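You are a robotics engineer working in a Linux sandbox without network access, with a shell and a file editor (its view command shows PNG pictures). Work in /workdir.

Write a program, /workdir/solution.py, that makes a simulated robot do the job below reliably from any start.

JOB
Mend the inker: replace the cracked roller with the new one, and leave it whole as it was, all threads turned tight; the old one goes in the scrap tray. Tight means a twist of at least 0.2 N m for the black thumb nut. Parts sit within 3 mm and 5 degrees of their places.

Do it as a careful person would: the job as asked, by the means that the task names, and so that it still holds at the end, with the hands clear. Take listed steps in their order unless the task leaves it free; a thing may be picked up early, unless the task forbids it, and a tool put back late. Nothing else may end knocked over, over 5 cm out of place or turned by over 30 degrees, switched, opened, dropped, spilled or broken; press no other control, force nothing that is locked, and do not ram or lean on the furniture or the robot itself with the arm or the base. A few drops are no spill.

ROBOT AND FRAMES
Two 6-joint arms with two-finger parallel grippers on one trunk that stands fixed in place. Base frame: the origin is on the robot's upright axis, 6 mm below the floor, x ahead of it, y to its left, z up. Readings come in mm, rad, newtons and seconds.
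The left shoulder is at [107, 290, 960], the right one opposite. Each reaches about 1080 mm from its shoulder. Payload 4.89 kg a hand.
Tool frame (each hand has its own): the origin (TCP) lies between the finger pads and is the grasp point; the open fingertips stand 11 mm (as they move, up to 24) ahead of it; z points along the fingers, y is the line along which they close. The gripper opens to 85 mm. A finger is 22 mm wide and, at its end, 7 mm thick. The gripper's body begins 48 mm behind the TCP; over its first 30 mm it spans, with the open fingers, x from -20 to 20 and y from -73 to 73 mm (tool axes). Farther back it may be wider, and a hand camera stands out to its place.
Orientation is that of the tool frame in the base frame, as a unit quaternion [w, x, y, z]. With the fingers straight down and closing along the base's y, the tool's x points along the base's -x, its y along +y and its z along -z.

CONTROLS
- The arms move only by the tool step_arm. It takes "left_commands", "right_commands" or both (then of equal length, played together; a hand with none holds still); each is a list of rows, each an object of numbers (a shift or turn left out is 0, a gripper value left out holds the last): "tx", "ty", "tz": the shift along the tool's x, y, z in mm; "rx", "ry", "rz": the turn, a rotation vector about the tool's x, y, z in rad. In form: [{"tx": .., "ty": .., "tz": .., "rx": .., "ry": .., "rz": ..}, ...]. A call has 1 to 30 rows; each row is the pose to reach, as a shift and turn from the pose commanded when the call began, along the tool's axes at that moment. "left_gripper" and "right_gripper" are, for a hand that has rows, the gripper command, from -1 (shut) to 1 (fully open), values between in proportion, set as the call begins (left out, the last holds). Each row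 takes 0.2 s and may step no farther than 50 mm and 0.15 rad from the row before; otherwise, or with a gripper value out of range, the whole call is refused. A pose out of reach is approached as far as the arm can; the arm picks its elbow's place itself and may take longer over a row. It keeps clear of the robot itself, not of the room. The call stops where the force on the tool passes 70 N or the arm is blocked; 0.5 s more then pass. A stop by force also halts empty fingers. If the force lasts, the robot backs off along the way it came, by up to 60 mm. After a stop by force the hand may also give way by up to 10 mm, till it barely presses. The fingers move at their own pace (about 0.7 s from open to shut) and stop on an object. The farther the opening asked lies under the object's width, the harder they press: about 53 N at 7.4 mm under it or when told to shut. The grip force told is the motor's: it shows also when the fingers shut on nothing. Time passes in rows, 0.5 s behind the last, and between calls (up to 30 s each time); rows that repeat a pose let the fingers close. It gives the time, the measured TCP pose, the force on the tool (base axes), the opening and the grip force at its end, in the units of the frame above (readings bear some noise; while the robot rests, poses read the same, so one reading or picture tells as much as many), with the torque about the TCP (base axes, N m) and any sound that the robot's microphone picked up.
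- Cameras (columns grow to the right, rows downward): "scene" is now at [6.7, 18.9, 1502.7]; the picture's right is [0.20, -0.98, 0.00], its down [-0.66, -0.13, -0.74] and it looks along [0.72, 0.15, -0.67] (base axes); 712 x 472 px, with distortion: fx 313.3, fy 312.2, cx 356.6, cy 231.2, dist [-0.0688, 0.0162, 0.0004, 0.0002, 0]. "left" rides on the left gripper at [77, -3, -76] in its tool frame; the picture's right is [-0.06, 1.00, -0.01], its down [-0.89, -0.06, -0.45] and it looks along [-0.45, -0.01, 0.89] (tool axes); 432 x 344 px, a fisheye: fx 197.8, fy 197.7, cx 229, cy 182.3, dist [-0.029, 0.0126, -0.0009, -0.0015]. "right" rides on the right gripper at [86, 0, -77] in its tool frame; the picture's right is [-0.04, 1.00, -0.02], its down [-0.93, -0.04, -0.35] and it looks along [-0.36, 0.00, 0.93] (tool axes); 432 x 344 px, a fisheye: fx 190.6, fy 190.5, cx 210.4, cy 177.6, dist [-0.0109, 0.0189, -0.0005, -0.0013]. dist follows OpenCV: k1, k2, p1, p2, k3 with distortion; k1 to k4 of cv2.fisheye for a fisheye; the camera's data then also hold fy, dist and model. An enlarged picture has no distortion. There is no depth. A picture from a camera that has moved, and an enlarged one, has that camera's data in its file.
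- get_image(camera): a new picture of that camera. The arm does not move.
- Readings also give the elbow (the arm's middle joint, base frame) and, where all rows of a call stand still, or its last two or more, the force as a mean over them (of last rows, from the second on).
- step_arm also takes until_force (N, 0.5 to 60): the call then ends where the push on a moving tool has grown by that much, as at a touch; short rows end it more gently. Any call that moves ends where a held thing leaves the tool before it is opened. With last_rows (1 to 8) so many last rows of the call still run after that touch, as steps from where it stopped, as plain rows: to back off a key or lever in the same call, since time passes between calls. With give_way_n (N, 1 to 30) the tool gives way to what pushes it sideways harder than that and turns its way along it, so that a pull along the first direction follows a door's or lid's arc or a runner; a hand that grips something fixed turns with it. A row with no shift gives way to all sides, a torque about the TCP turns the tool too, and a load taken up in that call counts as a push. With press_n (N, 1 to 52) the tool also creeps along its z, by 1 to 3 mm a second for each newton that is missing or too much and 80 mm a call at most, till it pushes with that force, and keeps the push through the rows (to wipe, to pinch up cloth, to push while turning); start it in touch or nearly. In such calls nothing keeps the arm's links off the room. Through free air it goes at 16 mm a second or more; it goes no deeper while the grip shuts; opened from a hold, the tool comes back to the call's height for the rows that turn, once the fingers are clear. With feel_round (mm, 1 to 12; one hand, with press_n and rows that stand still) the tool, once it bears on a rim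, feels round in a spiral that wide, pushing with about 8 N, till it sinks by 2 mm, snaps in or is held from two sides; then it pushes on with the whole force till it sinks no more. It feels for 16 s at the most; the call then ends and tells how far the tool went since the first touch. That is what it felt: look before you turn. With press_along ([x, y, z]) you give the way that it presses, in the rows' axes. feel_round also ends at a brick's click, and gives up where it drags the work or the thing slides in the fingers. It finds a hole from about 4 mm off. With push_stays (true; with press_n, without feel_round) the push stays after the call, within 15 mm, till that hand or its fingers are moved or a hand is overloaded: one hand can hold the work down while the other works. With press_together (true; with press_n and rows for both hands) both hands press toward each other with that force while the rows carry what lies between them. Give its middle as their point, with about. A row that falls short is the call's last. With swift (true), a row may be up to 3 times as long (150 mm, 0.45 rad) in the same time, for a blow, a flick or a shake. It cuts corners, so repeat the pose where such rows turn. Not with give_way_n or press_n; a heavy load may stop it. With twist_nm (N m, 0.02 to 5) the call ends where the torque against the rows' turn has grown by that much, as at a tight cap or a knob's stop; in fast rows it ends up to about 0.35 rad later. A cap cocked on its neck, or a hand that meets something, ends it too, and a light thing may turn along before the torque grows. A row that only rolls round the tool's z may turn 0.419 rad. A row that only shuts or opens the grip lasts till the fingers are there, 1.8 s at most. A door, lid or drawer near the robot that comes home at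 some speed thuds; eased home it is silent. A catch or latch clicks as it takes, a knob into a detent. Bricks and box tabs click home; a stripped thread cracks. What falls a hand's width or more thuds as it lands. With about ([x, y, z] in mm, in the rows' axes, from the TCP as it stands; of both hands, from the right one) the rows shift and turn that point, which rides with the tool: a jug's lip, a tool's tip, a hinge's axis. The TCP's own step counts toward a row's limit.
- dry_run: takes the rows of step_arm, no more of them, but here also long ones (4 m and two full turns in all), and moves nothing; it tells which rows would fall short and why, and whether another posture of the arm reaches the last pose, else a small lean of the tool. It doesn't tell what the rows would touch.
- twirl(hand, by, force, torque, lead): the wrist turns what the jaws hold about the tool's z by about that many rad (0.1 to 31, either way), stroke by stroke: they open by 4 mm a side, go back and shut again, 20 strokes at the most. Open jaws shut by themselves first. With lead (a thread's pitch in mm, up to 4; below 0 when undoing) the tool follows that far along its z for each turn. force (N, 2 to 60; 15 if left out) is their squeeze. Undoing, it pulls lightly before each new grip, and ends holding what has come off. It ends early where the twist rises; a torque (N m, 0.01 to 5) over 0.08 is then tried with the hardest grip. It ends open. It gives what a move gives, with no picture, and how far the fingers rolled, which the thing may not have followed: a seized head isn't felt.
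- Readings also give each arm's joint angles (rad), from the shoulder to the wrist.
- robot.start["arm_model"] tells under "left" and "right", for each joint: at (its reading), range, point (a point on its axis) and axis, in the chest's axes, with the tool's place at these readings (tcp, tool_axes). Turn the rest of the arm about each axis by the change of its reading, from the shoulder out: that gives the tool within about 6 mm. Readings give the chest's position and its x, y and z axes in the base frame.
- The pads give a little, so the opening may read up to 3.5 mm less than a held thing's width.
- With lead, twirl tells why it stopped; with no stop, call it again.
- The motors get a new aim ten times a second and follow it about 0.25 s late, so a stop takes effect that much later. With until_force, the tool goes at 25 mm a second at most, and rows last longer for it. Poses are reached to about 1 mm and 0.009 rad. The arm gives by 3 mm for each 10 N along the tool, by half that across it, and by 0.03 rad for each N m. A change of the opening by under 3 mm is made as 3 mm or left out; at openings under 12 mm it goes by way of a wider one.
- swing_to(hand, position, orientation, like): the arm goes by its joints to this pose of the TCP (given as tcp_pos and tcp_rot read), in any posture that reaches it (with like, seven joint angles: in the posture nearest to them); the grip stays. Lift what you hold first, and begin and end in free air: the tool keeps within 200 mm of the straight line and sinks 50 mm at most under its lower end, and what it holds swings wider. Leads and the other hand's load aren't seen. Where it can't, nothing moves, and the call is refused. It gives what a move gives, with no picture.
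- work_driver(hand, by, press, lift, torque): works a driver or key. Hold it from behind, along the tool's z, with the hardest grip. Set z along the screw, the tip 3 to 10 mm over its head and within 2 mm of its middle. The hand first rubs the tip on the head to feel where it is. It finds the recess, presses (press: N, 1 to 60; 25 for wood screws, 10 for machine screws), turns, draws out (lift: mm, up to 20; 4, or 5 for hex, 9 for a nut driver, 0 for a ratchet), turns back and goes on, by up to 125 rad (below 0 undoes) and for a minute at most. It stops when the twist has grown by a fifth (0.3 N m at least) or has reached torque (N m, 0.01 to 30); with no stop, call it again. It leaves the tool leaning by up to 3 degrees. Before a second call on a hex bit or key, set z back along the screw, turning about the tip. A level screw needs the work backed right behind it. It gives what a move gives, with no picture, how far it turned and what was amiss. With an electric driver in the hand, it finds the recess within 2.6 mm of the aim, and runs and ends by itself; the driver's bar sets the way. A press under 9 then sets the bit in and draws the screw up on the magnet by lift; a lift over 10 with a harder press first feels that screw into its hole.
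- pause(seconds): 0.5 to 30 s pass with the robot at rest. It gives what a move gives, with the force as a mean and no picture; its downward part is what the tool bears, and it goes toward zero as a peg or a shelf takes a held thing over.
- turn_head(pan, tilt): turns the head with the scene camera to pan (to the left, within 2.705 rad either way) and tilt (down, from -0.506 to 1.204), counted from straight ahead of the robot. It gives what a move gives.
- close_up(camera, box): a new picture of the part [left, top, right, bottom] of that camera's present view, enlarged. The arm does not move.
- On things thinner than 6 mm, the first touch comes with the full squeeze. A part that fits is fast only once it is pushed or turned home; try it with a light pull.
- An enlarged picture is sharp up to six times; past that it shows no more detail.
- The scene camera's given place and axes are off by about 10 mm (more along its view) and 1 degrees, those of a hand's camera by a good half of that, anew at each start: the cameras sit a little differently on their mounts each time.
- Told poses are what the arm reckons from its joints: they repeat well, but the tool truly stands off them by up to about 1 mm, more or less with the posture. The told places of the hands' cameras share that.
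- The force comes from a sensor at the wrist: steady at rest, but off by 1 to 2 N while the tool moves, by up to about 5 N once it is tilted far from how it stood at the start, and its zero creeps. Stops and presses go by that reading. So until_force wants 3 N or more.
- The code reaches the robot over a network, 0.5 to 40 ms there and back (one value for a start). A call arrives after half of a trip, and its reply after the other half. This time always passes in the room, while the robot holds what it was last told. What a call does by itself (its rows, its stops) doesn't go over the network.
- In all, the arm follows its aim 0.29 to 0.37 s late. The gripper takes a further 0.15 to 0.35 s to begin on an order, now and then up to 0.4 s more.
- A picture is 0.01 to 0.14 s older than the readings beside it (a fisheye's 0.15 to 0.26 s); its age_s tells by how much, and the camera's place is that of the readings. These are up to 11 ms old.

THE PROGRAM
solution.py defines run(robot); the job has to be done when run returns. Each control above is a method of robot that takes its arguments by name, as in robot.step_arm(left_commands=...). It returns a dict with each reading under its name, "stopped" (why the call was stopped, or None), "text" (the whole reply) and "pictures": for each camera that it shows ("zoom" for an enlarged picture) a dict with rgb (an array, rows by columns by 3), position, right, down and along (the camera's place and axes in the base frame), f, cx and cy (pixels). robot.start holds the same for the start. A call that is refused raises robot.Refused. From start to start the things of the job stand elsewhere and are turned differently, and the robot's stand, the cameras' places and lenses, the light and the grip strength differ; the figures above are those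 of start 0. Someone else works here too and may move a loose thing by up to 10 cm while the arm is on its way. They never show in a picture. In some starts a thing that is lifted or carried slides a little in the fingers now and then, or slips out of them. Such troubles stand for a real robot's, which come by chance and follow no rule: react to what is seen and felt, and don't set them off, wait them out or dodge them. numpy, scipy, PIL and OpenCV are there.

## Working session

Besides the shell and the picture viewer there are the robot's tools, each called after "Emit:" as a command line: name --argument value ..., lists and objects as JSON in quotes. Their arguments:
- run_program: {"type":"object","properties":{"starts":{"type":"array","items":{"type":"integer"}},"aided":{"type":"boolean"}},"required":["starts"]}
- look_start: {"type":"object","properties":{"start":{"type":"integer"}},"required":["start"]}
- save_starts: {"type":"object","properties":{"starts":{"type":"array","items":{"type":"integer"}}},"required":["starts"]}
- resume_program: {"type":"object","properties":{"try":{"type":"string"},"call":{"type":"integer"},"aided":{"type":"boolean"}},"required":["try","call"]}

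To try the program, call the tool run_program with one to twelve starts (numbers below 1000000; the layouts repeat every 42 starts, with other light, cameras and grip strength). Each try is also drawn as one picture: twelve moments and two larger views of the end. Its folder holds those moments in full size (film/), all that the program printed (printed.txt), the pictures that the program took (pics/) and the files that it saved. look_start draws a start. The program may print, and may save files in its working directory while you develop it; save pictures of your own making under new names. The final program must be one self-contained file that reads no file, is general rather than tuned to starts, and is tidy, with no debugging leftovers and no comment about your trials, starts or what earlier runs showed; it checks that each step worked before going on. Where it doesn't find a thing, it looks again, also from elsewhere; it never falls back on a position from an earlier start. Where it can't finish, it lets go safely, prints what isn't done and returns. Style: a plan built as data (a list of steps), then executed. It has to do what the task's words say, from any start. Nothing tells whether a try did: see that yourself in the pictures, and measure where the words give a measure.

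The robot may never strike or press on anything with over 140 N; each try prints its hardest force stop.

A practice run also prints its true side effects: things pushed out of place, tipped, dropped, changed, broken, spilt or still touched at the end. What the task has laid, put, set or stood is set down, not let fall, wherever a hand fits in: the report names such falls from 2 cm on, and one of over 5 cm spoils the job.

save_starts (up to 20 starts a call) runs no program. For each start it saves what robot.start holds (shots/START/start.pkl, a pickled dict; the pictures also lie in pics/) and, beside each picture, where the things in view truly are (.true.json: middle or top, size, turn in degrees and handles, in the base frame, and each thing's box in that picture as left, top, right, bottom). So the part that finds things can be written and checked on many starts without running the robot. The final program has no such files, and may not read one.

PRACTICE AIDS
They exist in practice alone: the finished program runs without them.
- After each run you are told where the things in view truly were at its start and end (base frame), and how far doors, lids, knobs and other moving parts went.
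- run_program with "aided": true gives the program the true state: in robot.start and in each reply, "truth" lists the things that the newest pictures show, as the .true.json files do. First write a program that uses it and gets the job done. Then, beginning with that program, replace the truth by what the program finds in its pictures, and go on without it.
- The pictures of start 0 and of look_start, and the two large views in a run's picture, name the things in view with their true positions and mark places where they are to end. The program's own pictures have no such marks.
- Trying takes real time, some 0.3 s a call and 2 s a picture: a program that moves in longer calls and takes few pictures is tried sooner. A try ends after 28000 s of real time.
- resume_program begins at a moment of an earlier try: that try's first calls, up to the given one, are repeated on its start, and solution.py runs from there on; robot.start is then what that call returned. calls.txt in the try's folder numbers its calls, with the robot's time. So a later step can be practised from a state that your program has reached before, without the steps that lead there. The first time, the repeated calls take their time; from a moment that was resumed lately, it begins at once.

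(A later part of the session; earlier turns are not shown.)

```bash
cd /workdir && cat src/10_geometry.py src/20_shapes.py
```

```text
from collections import namedtuple
from contextlib import suppress
from copy import copy
from functools import lru_cache
from itertools import product

import cv2
import numpy as np
from scipy import ndimage
from scipy.spatial import ConvexHull, KDTree
from scipy.spatial.transform import Rotation

HANDS = ("left", "right")
SIDE = {"left": 1.0, "right": -1.0}
UP = np.array([0.0, 0.0, 1.0])
PIXEL_OFFSET = 0.5
IMPOSSIBLE = 1e4


class Trouble(Exception):
    """A step did not work."""


# ---------------------------------------------------------------- poses (4 x 4, mm)

def shift(x=0.0, y=0.0, z=0.0):
    pose = np.eye(4)
    pose[:3, 3] = x, y, z
    return pose


def turn(x=0.0, y=0.0, z=0.0):
    pose = np.eye(4)
    pose[:3, :3] = cv2.Rodrigues(np.array([x, y, z], float))[0]
    return pose


def inverse(pose):
    back = np.eye(4)
    back[:3, :3] = pose[:3, :3].T
    back[:3, 3] = -pose[:3, :3].T @ pose[:3, 3]
    return back


def apply(pose, points):
    return np.asarray(points, float) @ pose[:3, :3].T + pose[:3, 3]


def rotvec(pose):
    return Rotation.from_matrix(pose[:3, :3]).as_rotvec()


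def nudge(step):
    """A shift and a turn as a pose."""
    return shift(*step[:3]) @ turn(*step[3:6])


def motion(pose):
    """A pose as a shift and a turn."""
    return np.r_[pose[:3, 3], rotvec(pose)]


def placed(pose, point):
    """The same orientation at another point."""
    return shift(*(np.asarray(point) - pose[:3, 3])) @ pose


def raised(pose, height):
    return shift(z=height) @ pose


def at_height(pose, z):
    return raised(pose, z - pose[2, 3])


def between(a, b, share):
    swung = a @ turn(*share * rotvec(inverse(a) @ b))
    return placed(swung, a[:3, 3] + share * (b[:3, 3] - a[:3, 3]))


def gap(a, b):
    """Distance and angle between two poses."""
    return np.linalg.norm(a[:3, 3] - b[:3, 3]), np.linalg.norm(rotvec(inverse(a) @ b))


def close(a, b, distance, angle):
    return bool(np.all(np.less(gap(a, b), (distance, angle))))


def heading(pose):
    """Turn of a thing about the upright, read from its y axis."""
    return np.arctan2(-pose[0, 1], pose[1, 1])


def levelled(pose):
    return shift(*pose[:3, 3]) @ turn(z=heading(pose))


def unit(vectors):
    return vectors / np.maximum(np.linalg.norm(vectors, axis=-1, keepdims=True), 1e-9)


DOWN = turn(y=np.pi)


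# ---------------------------------------------------------------- shapes

class Body:
    """A rigid thing made of convex solids, each given by its corners."""

    def __init__(self, *solids):
        self.solids, self.corners = solids, np.vstack(solids)
        self.planes, ends, normals, first = [], [], [], 0
        for corners in solids:
            hull = ConvexHull(corners)
            self.planes.append(np.unique(hull.equations.round(6), axis=0))
            for face, neighbours in enumerate(hull.neighbors):
                for i, other in enumerate(neighbours):
                    pair = hull.equations[[face, other], :3]
                    if other > face and pair[0] @ pair[1] < 0.99999:
                        ends.append(first + np.delete(hull.simplices[face], i))
                        normals.append(pair)
            first += len(corners)
        self.ends, self.normals = np.array(ends), np.array(normals)
        self.faces, self.starts = np.vstack(self.planes), np.cumsum([0] + [len(planes) for planes in self.planes[:-1]])
        self.sharp = np.sum(self.normals[:, 0] * self.normals[:, 1], axis=1) < 0.9

    def edges_from(self, eye):
        """Corner pairs of the creases and silhouettes that face the eye."""
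        facing = np.einsum("efi,ei->ef", self.normals, eye - self.corners[self.ends[:, 0]]) > 0
        return self.ends[np.where(self.sharp, facing.any(axis=1), facing[:, 0] != facing[:, 1])]

    def hides(self, points, eye):
        hidden = np.zeros(len(points), bool)
        for planes in self.planes:
            start = points @ planes[:, :3].T + planes[:, 3] + 0.05
            rise = planes[:, :3] @ eye + planes[:, 3] + 0.05 - start
            cut = -start / np.where(np.abs(rise) < 1e-9, 1e-9, rise)
            hidden |= np.where(rise < 0, cut, 0).max(axis=1).clip(0) < np.where(rise >= 0, cut, 1).min(axis=1)
        return hidden

    def distance(self, points):
        """A lower bound of each point's distance; below zero inside."""
        return np.maximum.reduceat(points @ self.faces[:, :3].T + self.faces[:, 3], self.starts, axis=1).min(axis=1)


def block(xs, ys, zs):
    return np.array([(x, y, z) for x in xs for y in ys for z in zs], float)


def prism(profile, ys):
    """An (x, z) profile drawn out along y."""
    return np.array([(x, y, z) for x, z in profile for y in ys], float)


def circle(radius, sides=40):
    angles = (np.arange(sides) + 0.5) * 2 * np.pi / sides
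    return radius * np.c_[np.cos(angles), np.sin(angles)]


def post(radius, zs, sides=40):
    return prism(circle(radius, sides), zs)[:, [0, 2, 1]]


def both(value):
    return -value, value


# The inker's parts at their nominal size; one scale for all of them is measured at each start.
# Their x points away from the robot, their y along the rollers and their z up.
FRAME_TOP, BRIDGE_TOP, STUD_TOP, STUD_Y = 166.2, 176.2, 187.8, 90.2
STACK_FOOT, BEARING = 53.3, 8.0
BRIDGE_WIDTH, BRIDGE_HALF, BRIDGE_FOOT, NUT_HALF = 23.8, 5.0, 15.2, 7.9
RACK_SEATS, RACK_SEAT_Z, RACK_TOP = (-114.2, -38.1, 38.1, 114.2), 35.7, 38.0
TRAY_RIM, TRAY_FLOOR = 41.0, 4.0
PITCH = 1.0


def frame_body():
    solids = [block(both(55), both(125.2), (0, 12)), prism(circle(18), both(63.5)) + [0, 0, 35]]
    for end in (1, -1):
        solids.append(prism([(-44.7, 12), (44.7, 12), (-22.1, FRAME_TOP), (22.1, FRAME_TOP)], (end * 79.9, end * 100)))
        cheek = np.array([(44.7, 12), (8.55, 12), (8.55, FRAME_TOP - 5), (11.6, FRAME_TOP), (22.1, FRAME_TOP)])
        solids += [prism(cheek * [face, 1], (end * 68.2, end * 79.9)) for face in (1, -1)]
        stud = np.vstack([post(3, (FRAME_TOP, STUD_TOP - 3), 20), post(2, (STUD_TOP,), 20)])
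        solids.append(stud + [0, end * STUD_Y, 0])
    return Body(*solids)


def roller_body(radius):
    bearing = np.vstack([prism(circle(BEARING, 24), (68.5, 76)), prism(circle(BEARING - 2, 24), (77.8,))])
    return Body(prism(circle(radius), both(63.5)), prism(circle(4, 16), both(69)), bearing, bearing * [1, -1, 1])


def bridge_body():
    solids = [block(both(BRIDGE_WIDTH / 2), both(100), both(BRIDGE_HALF))]
    for end in (1, -1):
        solids.append(block(both(7), (end * 70, end * 78), (-BRIDGE_FOOT, -BRIDGE_HALF)))
        solids.append(post(4, (BRIDGE_HALF - 1, BRIDGE_HALF + 0.01), 20) + [0, end * STUD_Y, 0])
    return Body(*solids)


def nut_body():
    return Body(post(13.3, (-3.1, NUT_HALF)), post(7.6, (-NUT_HALF, -3.1), 24), post(3.3, both(NUT_HALF + 0.01), 20))


def rack_body():
    solids = [block(both(155), both(81), (0, 8))]
    stops = [-152] + [seat + side for seat in RACK_SEATS for side in both(13)] + [152]
    for end in (1, -1):
        rail, ledge = (end * 68.2, end * 81), RACK_SEAT_Z - BEARING
        solids += [block(both(155), (end * 81, end * 85), (0, RACK_TOP)), block(both(152), rail, (8, ledge))]
        solids += [block(stops[i:i + 2], rail, (ledge, RACK_TOP)) for i in range(0, 10, 2)]
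    return Body(*solids)


def tray_body(width, length, padding=0.0):
    x, y = width / 2 + padding, length / 2 + padding
    walls = [block((s * x, s * (width / 2 - 3)), both(y), (0, TRAY_RIM)) for s in (1, -1)]
    walls += [block(both(x), (s * y, s * (length / 2 - 3)), (0, TRAY_RIM)) for s in (1, -1)]
    return Body(block(both(x), both(y), (0, TRAY_FLOOR)), *walls)


def fingertip(opening):
    """How far the fingertips stand ahead of the TCP."""
    return np.sqrt(57.15 ** 2 - (opening / 2 - 5.8) ** 2) - 32.85


def pads_body(opening):
    """The finger pads as the hand's camera sees them."""
    half, tip = opening / 2, fingertip(opening) - 3.2
    return Body(*[block(both(10.9), (s * (half + a), s * (half + b)), (tip - 34.1, tip))
                  for s in (1, -1) for a, b in ((0, 1.53), (1.53, 6.6))])


def knuckles_body(opening):
    """The rest of the gripper, as far as it can hide things from the hand's camera."""
    half, tip = opening / 2, fingertip(opening)
    solids = [block(both(20), both(40), (-72, -48))]
    for s in (1, -1):
        solids.append(block(both(8), (s * (half + 6.6), s * (half + 15)), (tip - 45, tip - 10)))
        solids.append(np.vstack([block(both(16), (s * (half + 4), s * (half + 34)), (tip - 39,)),
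                                 block(both(20), (s * 5, s * 68), (-70,))]))
    return Body(*solids)


@lru_cache
def hand_points(opening):
    """Points on the fingertips, and points on the rest of the hand with its camera."""
    half, tip = opening / 2, fingertip(opening)
    tips = block((-11, 0, 11), (*both(half), *both(half + 7)), (tip, tip - 8, tip - 16))
    rest = [block(both(8), both(half + 14), (tip - 15, tip - 28)), block(both(18), both(half + 30), (tip - 42,)),
            block(both(20), (0, *both(35), *both(62 + half / 4)), (-48, -70)), post(38, (-90, -115), 12),
            block((-56,), (-18, 0, 18), (-78, -98, -118)), block((63, 84, 101), (-18, 0, 18), (-80, -104)),
            block((75, 90), (-18, 0, 18), (-69,)), block((48,), both(8), (-98,))]
    return tips, np.vstack(rest)
```

```bash
cd /workdir && sed -n '1,/^class Table/p' src/40_vision.py; sed -n 245,260p src/60_bench.py
```

```text
# ---------------------------------------------------------------- seeing

class Placed:
    """A body at a pose; a fit may change the pose and the scale."""

    def __init__(self, body, pose, scale=1.0):
        self.body, self.pose, self.scale = body, pose, scale

    @property
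    def matrix(self):
        return self.pose @ np.diag([self.scale] * 3 + [1.0])

    def at(self, x=0.0, y=0.0, z=0.0):
        """The pose at a point of the body."""
        return self.pose @ shift(*self.scale * np.array([x, y, z]))

    def distance(self, points):
        return self.scale * self.body.distance(apply(np.linalg.inv(self.matrix), points))

    def adjust(self, change):
        self.pose, self.scale = self.pose @ nudge(change), self.scale * (1 + change[6])

    def barrier(self, tool):
        """What a hand at this pose has to keep out of."""
        return self


class Tray(Placed):
    """The scrap tray. Its walls are thin, so a hand is kept out of all that lies beyond them."""

    def __init__(self, pose, width, length):
        super().__init__(tray_body(width, length), pose)
        self.size = np.array([width, length])
        self.filled, self.padded = Placed(Body(self.body.corners), pose), Placed(tray_body(width, length, 80), pose)

    def is_under(self, pose):
        return bool(np.all(np.abs(inverse(self.pose) @ pose)[:2, 3] < self.size / 2))

    def barrier(self, tool):
        return self.padded if self.is_under(tool) else self.filled


class View:
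    """A picture with its camera. The mount corrects the place that the camera is said to have."""

    def __init__(self, picture, mount):
        self.rgb, self.mount = picture["rgb"], mount
        axes = np.column_stack([picture[k] for k in ("right", "down", "along")])
        self.told = shift(*picture["position"]) @ turn(*Rotation.from_matrix(axes).as_rotvec())
        self.focal = np.array([picture["f"], picture.get("fy", picture["f"])])
        self.centre = np.array([picture["cx"], picture["cy"]]) - PIXEL_OFFSET
        self.model, self.dist = picture.get("model"), picture.get("dist")
        self.size = np.array(self.rgb.shape[1::-1])
        self.tone = cv2.GaussianBlur(np.log(self.rgb.astype(np.float32) + 25), (0, 0), 0.7)

    @property
    def pose(self):
        return self.told @ self.mount.pose

    def project(self, points):
        local = apply(inverse(self.pose), points)
        off = np.maximum(np.linalg.norm(local[..., :2], axis=-1), 1e-9)
        if self.model == "fisheye":
            angle = np.arctan2(off, local[..., 2])
            radius = angle * np.polyval([*self.dist[::-1], 1], angle ** 2)
        else:
            radius = np.minimum(off / np.maximum(local[..., 2], 1e-3), 20)
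            if self.model == "radial":
                radius = radius * np.polyval([self.dist[1], self.dist[0], 1], radius ** 2)
        return self.centre + self.focal * local[..., :2] * (radius / off)[..., None]

    def inside(self, pixels, border=3):
        return np.all((pixels >= border) & (pixels <= self.size - 1 - border), axis=-1)


def sample(image, pixels, border=cv2.BORDER_REPLICATE):
    """The image at a two-dimensional array of pixel positions."""
    return cv2.remap(image, pixels.astype(np.float32), None, cv2.INTER_LINEAR, borderMode=border)


def outline(view, thing, others=(), spacing=4.0):
    """Points (in the thing's own frame) on its visible edges, and the edges' normals in the picture."""
    matrix, eye = thing.matrix, view.pose[:3, 3]
    pairs = thing.body.edges_from(apply(np.linalg.inv(matrix), eye))
    ends = thing.body.corners[pairs]
    lengths = np.linalg.norm(np.diff(view.project(apply(matrix, ends)), axis=1)[:, 0], axis=1).clip(1e-6, 1500)
    total = np.cumsum(lengths)
    marks = np.arange(spacing / 2, total[-1], spacing)
    edge = np.searchsorted(total, marks)
    run = ends[edge, 1] - ends[edge, 0]
    share = (total[edge] - marks) / lengths[edge]
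    local = ends[edge, 0] + share[:, None] * run
    world = apply(matrix, local)
    keep = np.flatnonzero(view.inside(view.project(world)))
    for other in [thing] + [o for o in others if o is not thing]:
        back = np.linalg.inv(other.matrix)
        keep = keep[~other.body.hides(apply(back, world[keep]), apply(back, eye))]
    tangent = unit(view.project(apply(matrix, local[keep] + 0.1 * unit(run[keep]))) - view.project(world[keep]))
    outline.source = pairs[edge[keep]], share[keep]  #DBG
    return local[keep], tangent[:, ::-1] * [1, -1]


def edge_peaks(view, pixels, normals, reach):
    """Offsets and strengths (0 to 1) of the picture's edges along each normal."""
    steps = np.arange(-reach - 2, reach + 3)
    line = pixels[:, None] + steps[:, None] * normals[:, None]
    along = (normals[:, ::-1] * [1, -1])[:, None]
    strips = [sample(view.tone, line + k * along) for k in (-2, -1, 0, 1, 2)]
    profile = np.mean(strips, axis=0)
    slope = np.linalg.norm(profile[:, 2:] - profile[:, :-2], axis=2) / 2
    askew = np.linalg.norm(strips[3] + strips[4] - strips[0] - strips[1], axis=2)[:, 2:-2] / 6
    before, middle, after = slope[:, :-2], slope[:, 1:-1], slope[:, 2:]
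    peak = (middle > before) & (middle >= after) & view.inside(line[:, 2:-2], 1)
    offsets = steps[2:-2] + peak * (after - before) / np.maximum(2 * (2 * middle - before - after), 1e-6)
    height = peak * np.maximum(middle - 1.5 * askew - 0.006, 0)
    return offsets, height ** 2 / (height ** 2 + 0.03 ** 2)


def evidence(view, thing, others):
    """Pixels and normals along the thing's visible outline, and how clearly the picture shows an edge at each."""
    local, normals = outline(view, thing, others)
    if len(local) < 8:
        return np.zeros((1, 2)), np.zeros((1, 2)), np.zeros(1)
    pixels = view.project(apply(thing.matrix, local))
    offsets, strength = edge_peaks(view, pixels, normals, 3)
    return pixels, normals, np.max(strength * np.exp(-0.5 * (offsets / 1.5) ** 2), axis=1)


def support(view, thing, others=()):
    """The share of the thing's visible outline that the picture confirms."""
    return float(evidence(view, thing, others)[2].mean())


def certainty(view, thing, others):
    """A stricter support: edges of all directions have to show, and those of other things prove nothing."""
    pixels, normals, shown = evidence(view, thing, others)
    worst = np.linalg.eigvals(np.linalg.solve(normals.T @ normals + np.eye(2), (shown * normals.T) @ normals)).real.min()
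    explained = np.vstack([[[-99, -99]]] + [view.project(apply(o.matrix, outline(view, o, others, 3.0)[0])) for o in others])
    own = KDTree(explained).query(pixels)[0] > 3
    return float(min((shown.mean() + worst) / 2, shown[own].sum() / (own.sum() + 2)))


def fit(sights, freedom, widths=(8, 4, 2, 1.2)):
    """Move things till their outlines lie on the pictures' edges.

    sights: (view, things to match, things that hide them); freedom: thing -> its seven spreads
    (shift, turn, scale, in its own frame); widths: the search widths in pixels, coarse to fine.
    """
    free = [(thing, i, s) for thing, spreads in freedom.items() for i, s in enumerate(spreads) if s]
    moved = np.zeros(len(free))
    for width in widths:
        slopes, offsets, strengths = [], [], []
        for view, things, others in sights:
            for thing in things:
                local, normals = outline(view, thing, [*things, *others])
                if not len(local):
                    continue
                pixels = view.project(apply(thing.matrix, local))
                slope = np.zeros((len(local), len(free)))
                for column, (mover, i, spread) in enumerate(free):
                    if mover is thing or mover is view.mount:
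                        state = mover.pose, mover.scale
                        mover.adjust(1e-3 * spread * np.eye(7)[i])
                        slope[:, column] = 1e3 * np.sum((view.project(apply(thing.matrix, local)) - pixels) * normals, axis=1)
                        mover.pose, mover.scale = state
                offset, strength = edge_peaks(view, pixels, normals, int(2.5 * width) + 1)
                slopes.append(slope)
                offsets.append(offset)
                strengths.append(strength)
        if not slopes:
            return
        slope, offset, strength = np.vstack(slopes), np.vstack(offsets), np.vstack(strengths)
        step = np.zeros(len(free))
        for blur in np.geomspace(width, 0.55 * width, 8):
            pull = strength * np.exp(-0.5 * ((offset - (slope @ step)[:, None]) / blur) ** 2)
            total = pull.sum(axis=1) + 1e-9
            weight = total / (total + 0.3) / (8 * blur ** 2)
            target = np.sum(pull * offset, axis=1) / total
            step = np.linalg.solve(slope.T @ (weight[:, None] * slope) + np.eye(len(free)), slope.T @ (weight * target) - moved)
        moved += step
        for (mover, i, spread), amount in zip(free, step):
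            mover.adjust(amount * spread * np.eye(7)[i])


def edge_maps(view, slack):
    """For eight directions: how near each pixel lies to an edge that runs that way."""
    gx, gy = (cv2.Sobel(view.tone, -1, *order, scale=1 / 8) for order in ((1, 0), (0, 1)))
    xx, yy, xy = (cv2.GaussianBlur((a * b).sum(axis=2), (0, 0), 0.8) for a, b in ((gx, gx), (gy, gy), (gx, gy)))
    energy = np.hypot(xx - yy, 2 * xy)
    strength, angle = energy / (energy + 0.03 ** 2), 0.5 * np.arctan2(2 * xy, xx - yy)
    disc = cv2.getStructuringElement(cv2.MORPH_ELLIPSE, (2 * int(slack / 2) + 1,) * 2)
    maps = [strength * np.cos(angle - np.float32(i * np.pi / 8)) ** 12 for i in range(8)]
    return np.stack([cv2.GaussianBlur(cv2.dilate(m, disc), (0, 0), max(0.5, slack / 3)) for m in maps])


def grid(spans, step):
    """Offsets that fill a box with these half sides."""
    return block(*[np.arange(-int(s / step), int(s / step) + 1) * step for s in spans])


def search(view, thing, poses, offsets, step, others=(), keep=4):
    """The likeliest of these poses, each tried at all offsets, by the edges of one picture."""
    distance = np.linalg.norm(poses[0][:3, 3] - view.pose[:3, 3])
    maps = edge_maps(view, step * view.focal[0] / distance)
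    found = []
    for pose in poses:
        trial = Placed(thing.body, pose, thing.scale)
        local, normals = outline(view, trial, others, 3.0)
        if len(local) < 8:
            continue
        some = slice(None, None, len(local) // 160 + 1)
        direction = np.round(np.arctan2(normals[some, 1], normals[some, 0]) * 8 / np.pi).astype(int) % 8
        pixels = view.project(apply(trial.matrix, local[some]) + offsets[:, None])
        column, row = np.moveaxis(np.round(pixels).clip(0, view.size - 1).astype(int), -1, 0)
        scores = np.mean(maps[direction, row, column] * view.inside(pixels, 0), axis=1)
        for _ in range(min(keep, 3)):
            best = np.argmax(scores)
            found.append((scores[best], shift(*offsets[best]) @ pose))
            scores[np.linalg.norm(offsets - offsets[best], axis=1) < 2.5 * step] = -1
    return [pose for _, pose in sorted(found, key=lambda f: -f[0])[:keep]]


def best_fit(view, thing, poses, spreads, others=(), widths=(6, 3, 1.5), judge=support):
    """Fit the thing from each of these poses and leave it at the best; gives its score."""
    results, scale = [], thing.scale
    for pose in poses:
        thing.pose, thing.scale = pose, scale
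        fit([(view, [thing], others)], {thing: spreads}, widths)
        results.append((judge(view, thing, others), thing.pose, thing.scale))
    score, thing.pose, thing.scale = max(results, key=lambda r: r[0], default=(0.0, thing.pose, scale))
    return score


def covered(view, things, grow=0):
    """The pixels that these things cover."""
    mask = np.zeros(view.rgb.shape[:2], np.uint8)
    for thing in things:
        for corners in thing.body.solids:
            pixels = view.project(apply(thing.matrix, corners)).clip(-3000, 3000)
            cv2.fillConvexPoly(mask, cv2.convexHull(pixels.round().astype(np.int32)), 1)
    return cv2.dilate(mask, np.ones((2 * grow + 1,) * 2, np.uint8)) > 0


def spot_inker(view, height):
    """Likely poses of the inker on a table of about this height, by its pattern of colours."""
    green, ys = (62, 88, 66), (-50, -25, 0, 25, 50)
    patches = [(green, [(-44 + 0.147 * z, y, z) for y in (-92, -78, 78, 92) for z in (25, 55, 85, 115, 145)]),
               (green, block((-48,), (-112, -50, 0, 50, 112), (11,))), ((25, 25, 25), block(both(4), (-94, -86, 86, 94), (186,))),
               ((190, 182, 155), block((-12,), ys, (149, 153))), ((135, 72, 35), block((-15,), ys, (118, 124))),
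               ((88, 84, 84), block((-19,), ys, (84,))), ((160, 160, 160), block((0,), ys, (175,)))]
    points = np.vstack([p for _, p in patches])
    wanted = np.log(np.vstack([[colour] * len(p) for colour, p in patches]) + 25.0)
    offsets = grid((330, 650, 0), 7) + [800, 0, height]

    def pattern(tones):
        tones = tones - tones.mean(axis=-2, keepdims=True)
        tones = tones - 0.6 * tones.mean(axis=-1, keepdims=True)
        return tones.reshape(*tones.shape[:-2], -1)

    found = []
    for yaw in np.radians(np.arange(-36, 37, 6)):
        pixels = view.project(apply(turn(z=yaw), points) + offsets[:, None])
        seen = pattern(sample(view.tone, pixels))
        scores = seen @ unit(pattern(wanted)) / (np.linalg.norm(seen, axis=1) + 0.3) * view.inside(pixels).all(axis=1)
        found.append((scores.max(), shift(*offsets[scores.argmax()]) @ turn(z=yaw)))
    return max(found, key=lambda f: f[0])


class Table:
        shown = covered(view, [floor]) & ~covered(view, [*self.fingers(arm), *self.parts.values()], 4)
        share = np.sum(red_pixels(view, 0.16)[shown]) / max(shown.sum(), 1)
        debug("  tray red", round(share, 2), shown.sum(), self.tray.pose[:3, 3], debug_truth("tray"))  #DBG
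        debug_view(view, [self.tray], self.fingers(arm), f"tray {share:.2f}")  #DBG
        return share > 0.8

    def sight(self, arm, part, hold, spot):
        """How the part lies in the hand, and where the same picture shows its spot."""
        goal = spot.pose
        for reach, tilt, step in ((14, 0.3, 1), (44, 0.9, 2)):
            part.pose = arm.pose @ hold
            view = self.look(arm.name, np.vstack([part.extent(pose, reach) for pose in (part.pose, raised(goal, spot.depth))]))
            if not part.fills(arm):
                raise Trouble(f"the {part.name} left the hand")
            fingers = self.fingers(arm)
            tilts = [arm.pose @ placed(turn(y=a) @ hold, hold[:3, 3]) for a in np.arange(-tilt, tilt + 0.01, 0.05)]
```

```bash
cd /workdir && ls shots | sort -n | tr '\n' ' '; awk 'length>140' solution.py | grep -v DBG | wc -l
```

```text
0 1 2 3 4 5 6 7 8 9 10 11 12 13 14 15 16 17 18 19 20 21 22 23 24 25 26 27 28 29 30 31 32 33 34 35 36 37 38 39 40 41 42 43 44 45 46 47 48 49 50 51 52 53 54 55 56 57 58 59 # notes
8
```

```bash
cd /workdir && cat dev/x_drop.py; sed -n 1,200p dev/dbg.py | head -100
```

```text
import random as _random
SEED, SHARE = 2, 0.25
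_RNG = _random.Random(0)
_FIT = [None]
_old_init = Fitter.__init__
def _init(self, bench):
    _old_init(self, bench); _FIT[0] = self
    _RNG.seed(SEED + int(abs(bench.robot.start['left_tcp_pos'][1]) * 10) + int(bench.robot.start['pictures']['scene']['rgb'].sum() % 9973))
Fitter.__init__ = _init
_old_go = Bench.go
_DROPPED = {}
def _go(self, arm, goal, opening=None, part=None, hold=None, limit=500):
    if part is None or _DROPPED.get(_STEP[0]) or _RNG.random() > (0.6 if isinstance(part, Bridge) else SHARE):
        if part is not None: _DROPPED[_STEP[0]] = True
        return _old_go(self, arm, goal, opening, part, hold, limit)
    _DROPPED[_STEP[0]] = True
    self.park(*[o for o in self.arms.values() if o is not arm])
    stops = self.route(arm, goal, arm.opening, part, hold)[1]
    poses = [p for leg in zip((arm.aim, *stops), stops) for p in arm.way(*leg)]
    near = [i for i, p in enumerate(poses) if abs((inverse(self.frame.pose) @ p)[0, 3]) < 70 and abs((inverse(self.frame.pose) @ p)[1, 3]) < 200]
    k = _RNG.choice(near) if near and _RNG.random() < 0.5 else _RNG.randrange(len(poses))
    poses = poses[:k + 1]
    for first in range(0, len(poses), 30):
        back = inverse(arm.aim); arm.send([motion(back @ p) for p in poses[first:first + 30]])
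    debug('DROP', part.name, (inverse(self.frame.pose) @ arm.pose @ hold)[:3, 3])
    arm.grip(arm.opening + 10); arm.grip(0)
    raise Trouble('TEST DROP of ' + part.name)
Bench.go = _go


import pickle as _pickle, time as _time
_T0 = _time.time()
_LOG = open('log.txt', 'w')
np.set_printoptions(precision=2, suppress=True, linewidth=200)
def debug(*a):
    print(*a, file=_LOG, flush=True)
def debug_call(arm, rows, options):
    r = arm.reply
    extra = [l for l in r['text'].split('\n') if not l.startswith(('left', 'right', 'chest', 'head', 'time', 'stopped'))]
    debug('   ', '#%d' % _CALLS[0], r['time'], arm.name[0], len(rows), {k.replace(arm.name + '_', ''): (round(v, 2) if isinstance(v, float) else v) for k, v in options.items()}, arm.pose[:3, 3], 'err', arm.pose[:3, 3] - arm.aim[:3, 3], round(gap(arm.pose, arm.aim)[1], 3), 'F', arm.force, 'M', arm.moment, 'w', arm.opening, arm.squeeze, (arm.stopped or '').replace('the force on the tool changed by as much as was asked', 'TOUCH')[:200], extra or '')
def debug_save(name, obj):
    _pickle.dump(obj, open(name + '.pkl', 'wb'))
_N = [0]
_TRUTH = {}
def debug_look(b, camera, view):
    _N[0] += 1
    view.number = _N[0]
    arm = b.arms.get(camera)
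    state = lambda t: (t.pose, t.scale)
    debug_save('v%03d' % _N[0], dict(camera=camera, rgb=view.rgb, told=view.told, focal=view.focal, centre=view.centre, model=view.model, dist=view.dist, mount=view.mount.pose,
        tool=arm and arm.pose, opening=arm and arm.opening, parts={n: state(p) for n, p in b.parts.items()}, frame=b.frame and state(b.frame), rack=b.rack and state(b.rack), tray=b.tray and (b.tray.pose, b.tray.size)))
    debug('  view', _N[0], camera)
def debug_truth(name, point=None):
    key = {'cream roller': 'cream rider roller', 'bridge': 'aluminium bridge', 'left nut': 'black thumb nut', 'right nut': 'black thumb nut', 'tray': 'scrap tray inside'}.get(name, name)
    c = [t for t in _TRUTH.get('now', []) if t['name'] == key]
    if not c: return ''
    t = min(c, key=lambda t: 0 if point is None else np.linalg.norm(np.array(t.get('centre', t.get('top'))) - point))
    return f"truth {t.get('centre', t.get('top'))} yaw {t['yaw'] + 90} tilt {t.get('tilt')}"
_CALLS = [0]
class Spy:
    def __init__(s, robot): s._r = robot
    def __getattr__(s, n):
        a = getattr(s._r, n)
        if n in ('start', 'Refused'): return a
        def f(**k):
            _CALLS[0] += 1
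            r = a(**k)
            if n in ('get_image', 'close_up'): _TRUTH['now'] = r.get('truth', [])
            return r
        return f
def debug_survey(b, overview):
    tb = b.table
    im = sample(overview.rgb, overview.project(tb.cells))[..., ::-1]
    out = [im]
    for h in tb.heights:
        hm = cv2.applyColorMap((h.clip(0) * 0.8).astype(np.uint8), cv2.COLORMAP_JET); hm[h <= 0] = 0; hm[tb.bare & (h <= 0)] = 128; out.append(hm)
    out = np.hstack([o[::-1, ::-1] for o in out]); cv2.imwrite('map.png', out)
    debug('tray', b.tray.pose[:3, 3], np.degrees(heading(b.tray.pose)), b.tray.size)
    return out
def debug_view(view, things, others=(), tag=''):
    z = 2 if view.rgb.shape[1] < 500 else 1.5
    im = cv2.resize(np.ascontiguousarray(view.rgb[..., ::-1]), None, fx=z, fy=z, interpolation=cv2.INTER_CUBIC)
    for t, col in zip(things, [(0, 255, 255), (255, 0, 255), (0, 255, 0), (255, 255, 0)] * 3):
        l, n = outline(view, t, [*things, *others], spacing=5)
        for p in view.project(apply(t.matrix, l)): cv2.circle(im, tuple(np.round(((p + .5) * z - .5) * 16).astype(int).tolist()), 14, col, -1, cv2.LINE_AA, 4)
    cv2.putText(im, f'{view.number} {tag}', (4, 26), 0, 0.9, (0, 0, 255), 2)
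    cv2.imwrite('o%03d.jpg' % view.number, im)
def debug_mask(view, change, changed):
    cv2.imwrite('c%03d.png' % view.number, np.hstack([(change * 600).clip(0, 255), changed * 255]).astype(np.uint8)[::-1, ::-1])
def debug_state(b):
    hn = lambda h: None if h is None else 'frame' if h is b.frame else 'rack' if h is b.rack else 'tray'
    return dict(mounts={n: m.pose for n, m in b.mounts.items()}, frame=(b.frame.pose, b.frame.scale), rack=b.rack.pose, tray=(b.tray.pose, b.tray.size), table=dict(b.table.__dict__),
        parts={n: (p.pose, p.spot.pose, hn(p.spot.holder), p.spot.depth, {k: v for k, v in p.__dict__.items() if k not in ('body', 'pose', 'spot', 'half', 'foot', 'gape', 'depths')}) for n, p in b.parts.items()}, start=getattr(b, '_start', None) or {k: v for k, v in b.robot.start.items()},
        scene=b.wide['scene'].told)
def debug_restore(robot, st):
    class R: start = st['start']
    b = Bench(R); b.robot = robot; b._start = st['start']
    for a in b.arms.values():
        a.robot = robot
        if robot: a.note({**robot.start, 'stopped': None}); a.aim = a.pose
    for n, m in b.mounts.items(): m.pose = st['mounts'][n]
    b.wide['scene'].told = st['scene']
    b.furnish(Placed(None, *st['frame'])); k = b.frame.scale
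    b.rack = Placed(rack_body(), st['rack'], k); b.tray = Tray(st['tray'][0], *st['tray'][1])
    b.table = Table(b.frame.pose); b.table.__dict__.update(st['table'])
    b.parts['new roller'] = Roller('new roller', 22.0, np.eye(4), k)
    for n, (pose, sp, h, d, rest) in st['parts'].items():
        b.parts[n].__dict__.update(rest); b.parts[n].pose = pose; b.parts[n].spot = Spot(sp, h and getattr(b, h), d)
    return b
_STEP = [0]
def debug_step(b, *what):
    debug('STEP', _STEP[0], *what, 'calls', _CALLS[0], 'wall', round(_time.time() - _T0), 'cpu', round(_time.process_time()))
    debug_save('s%02d' % _STEP[0], debug_state(b)); _STEP[0] += 1
```

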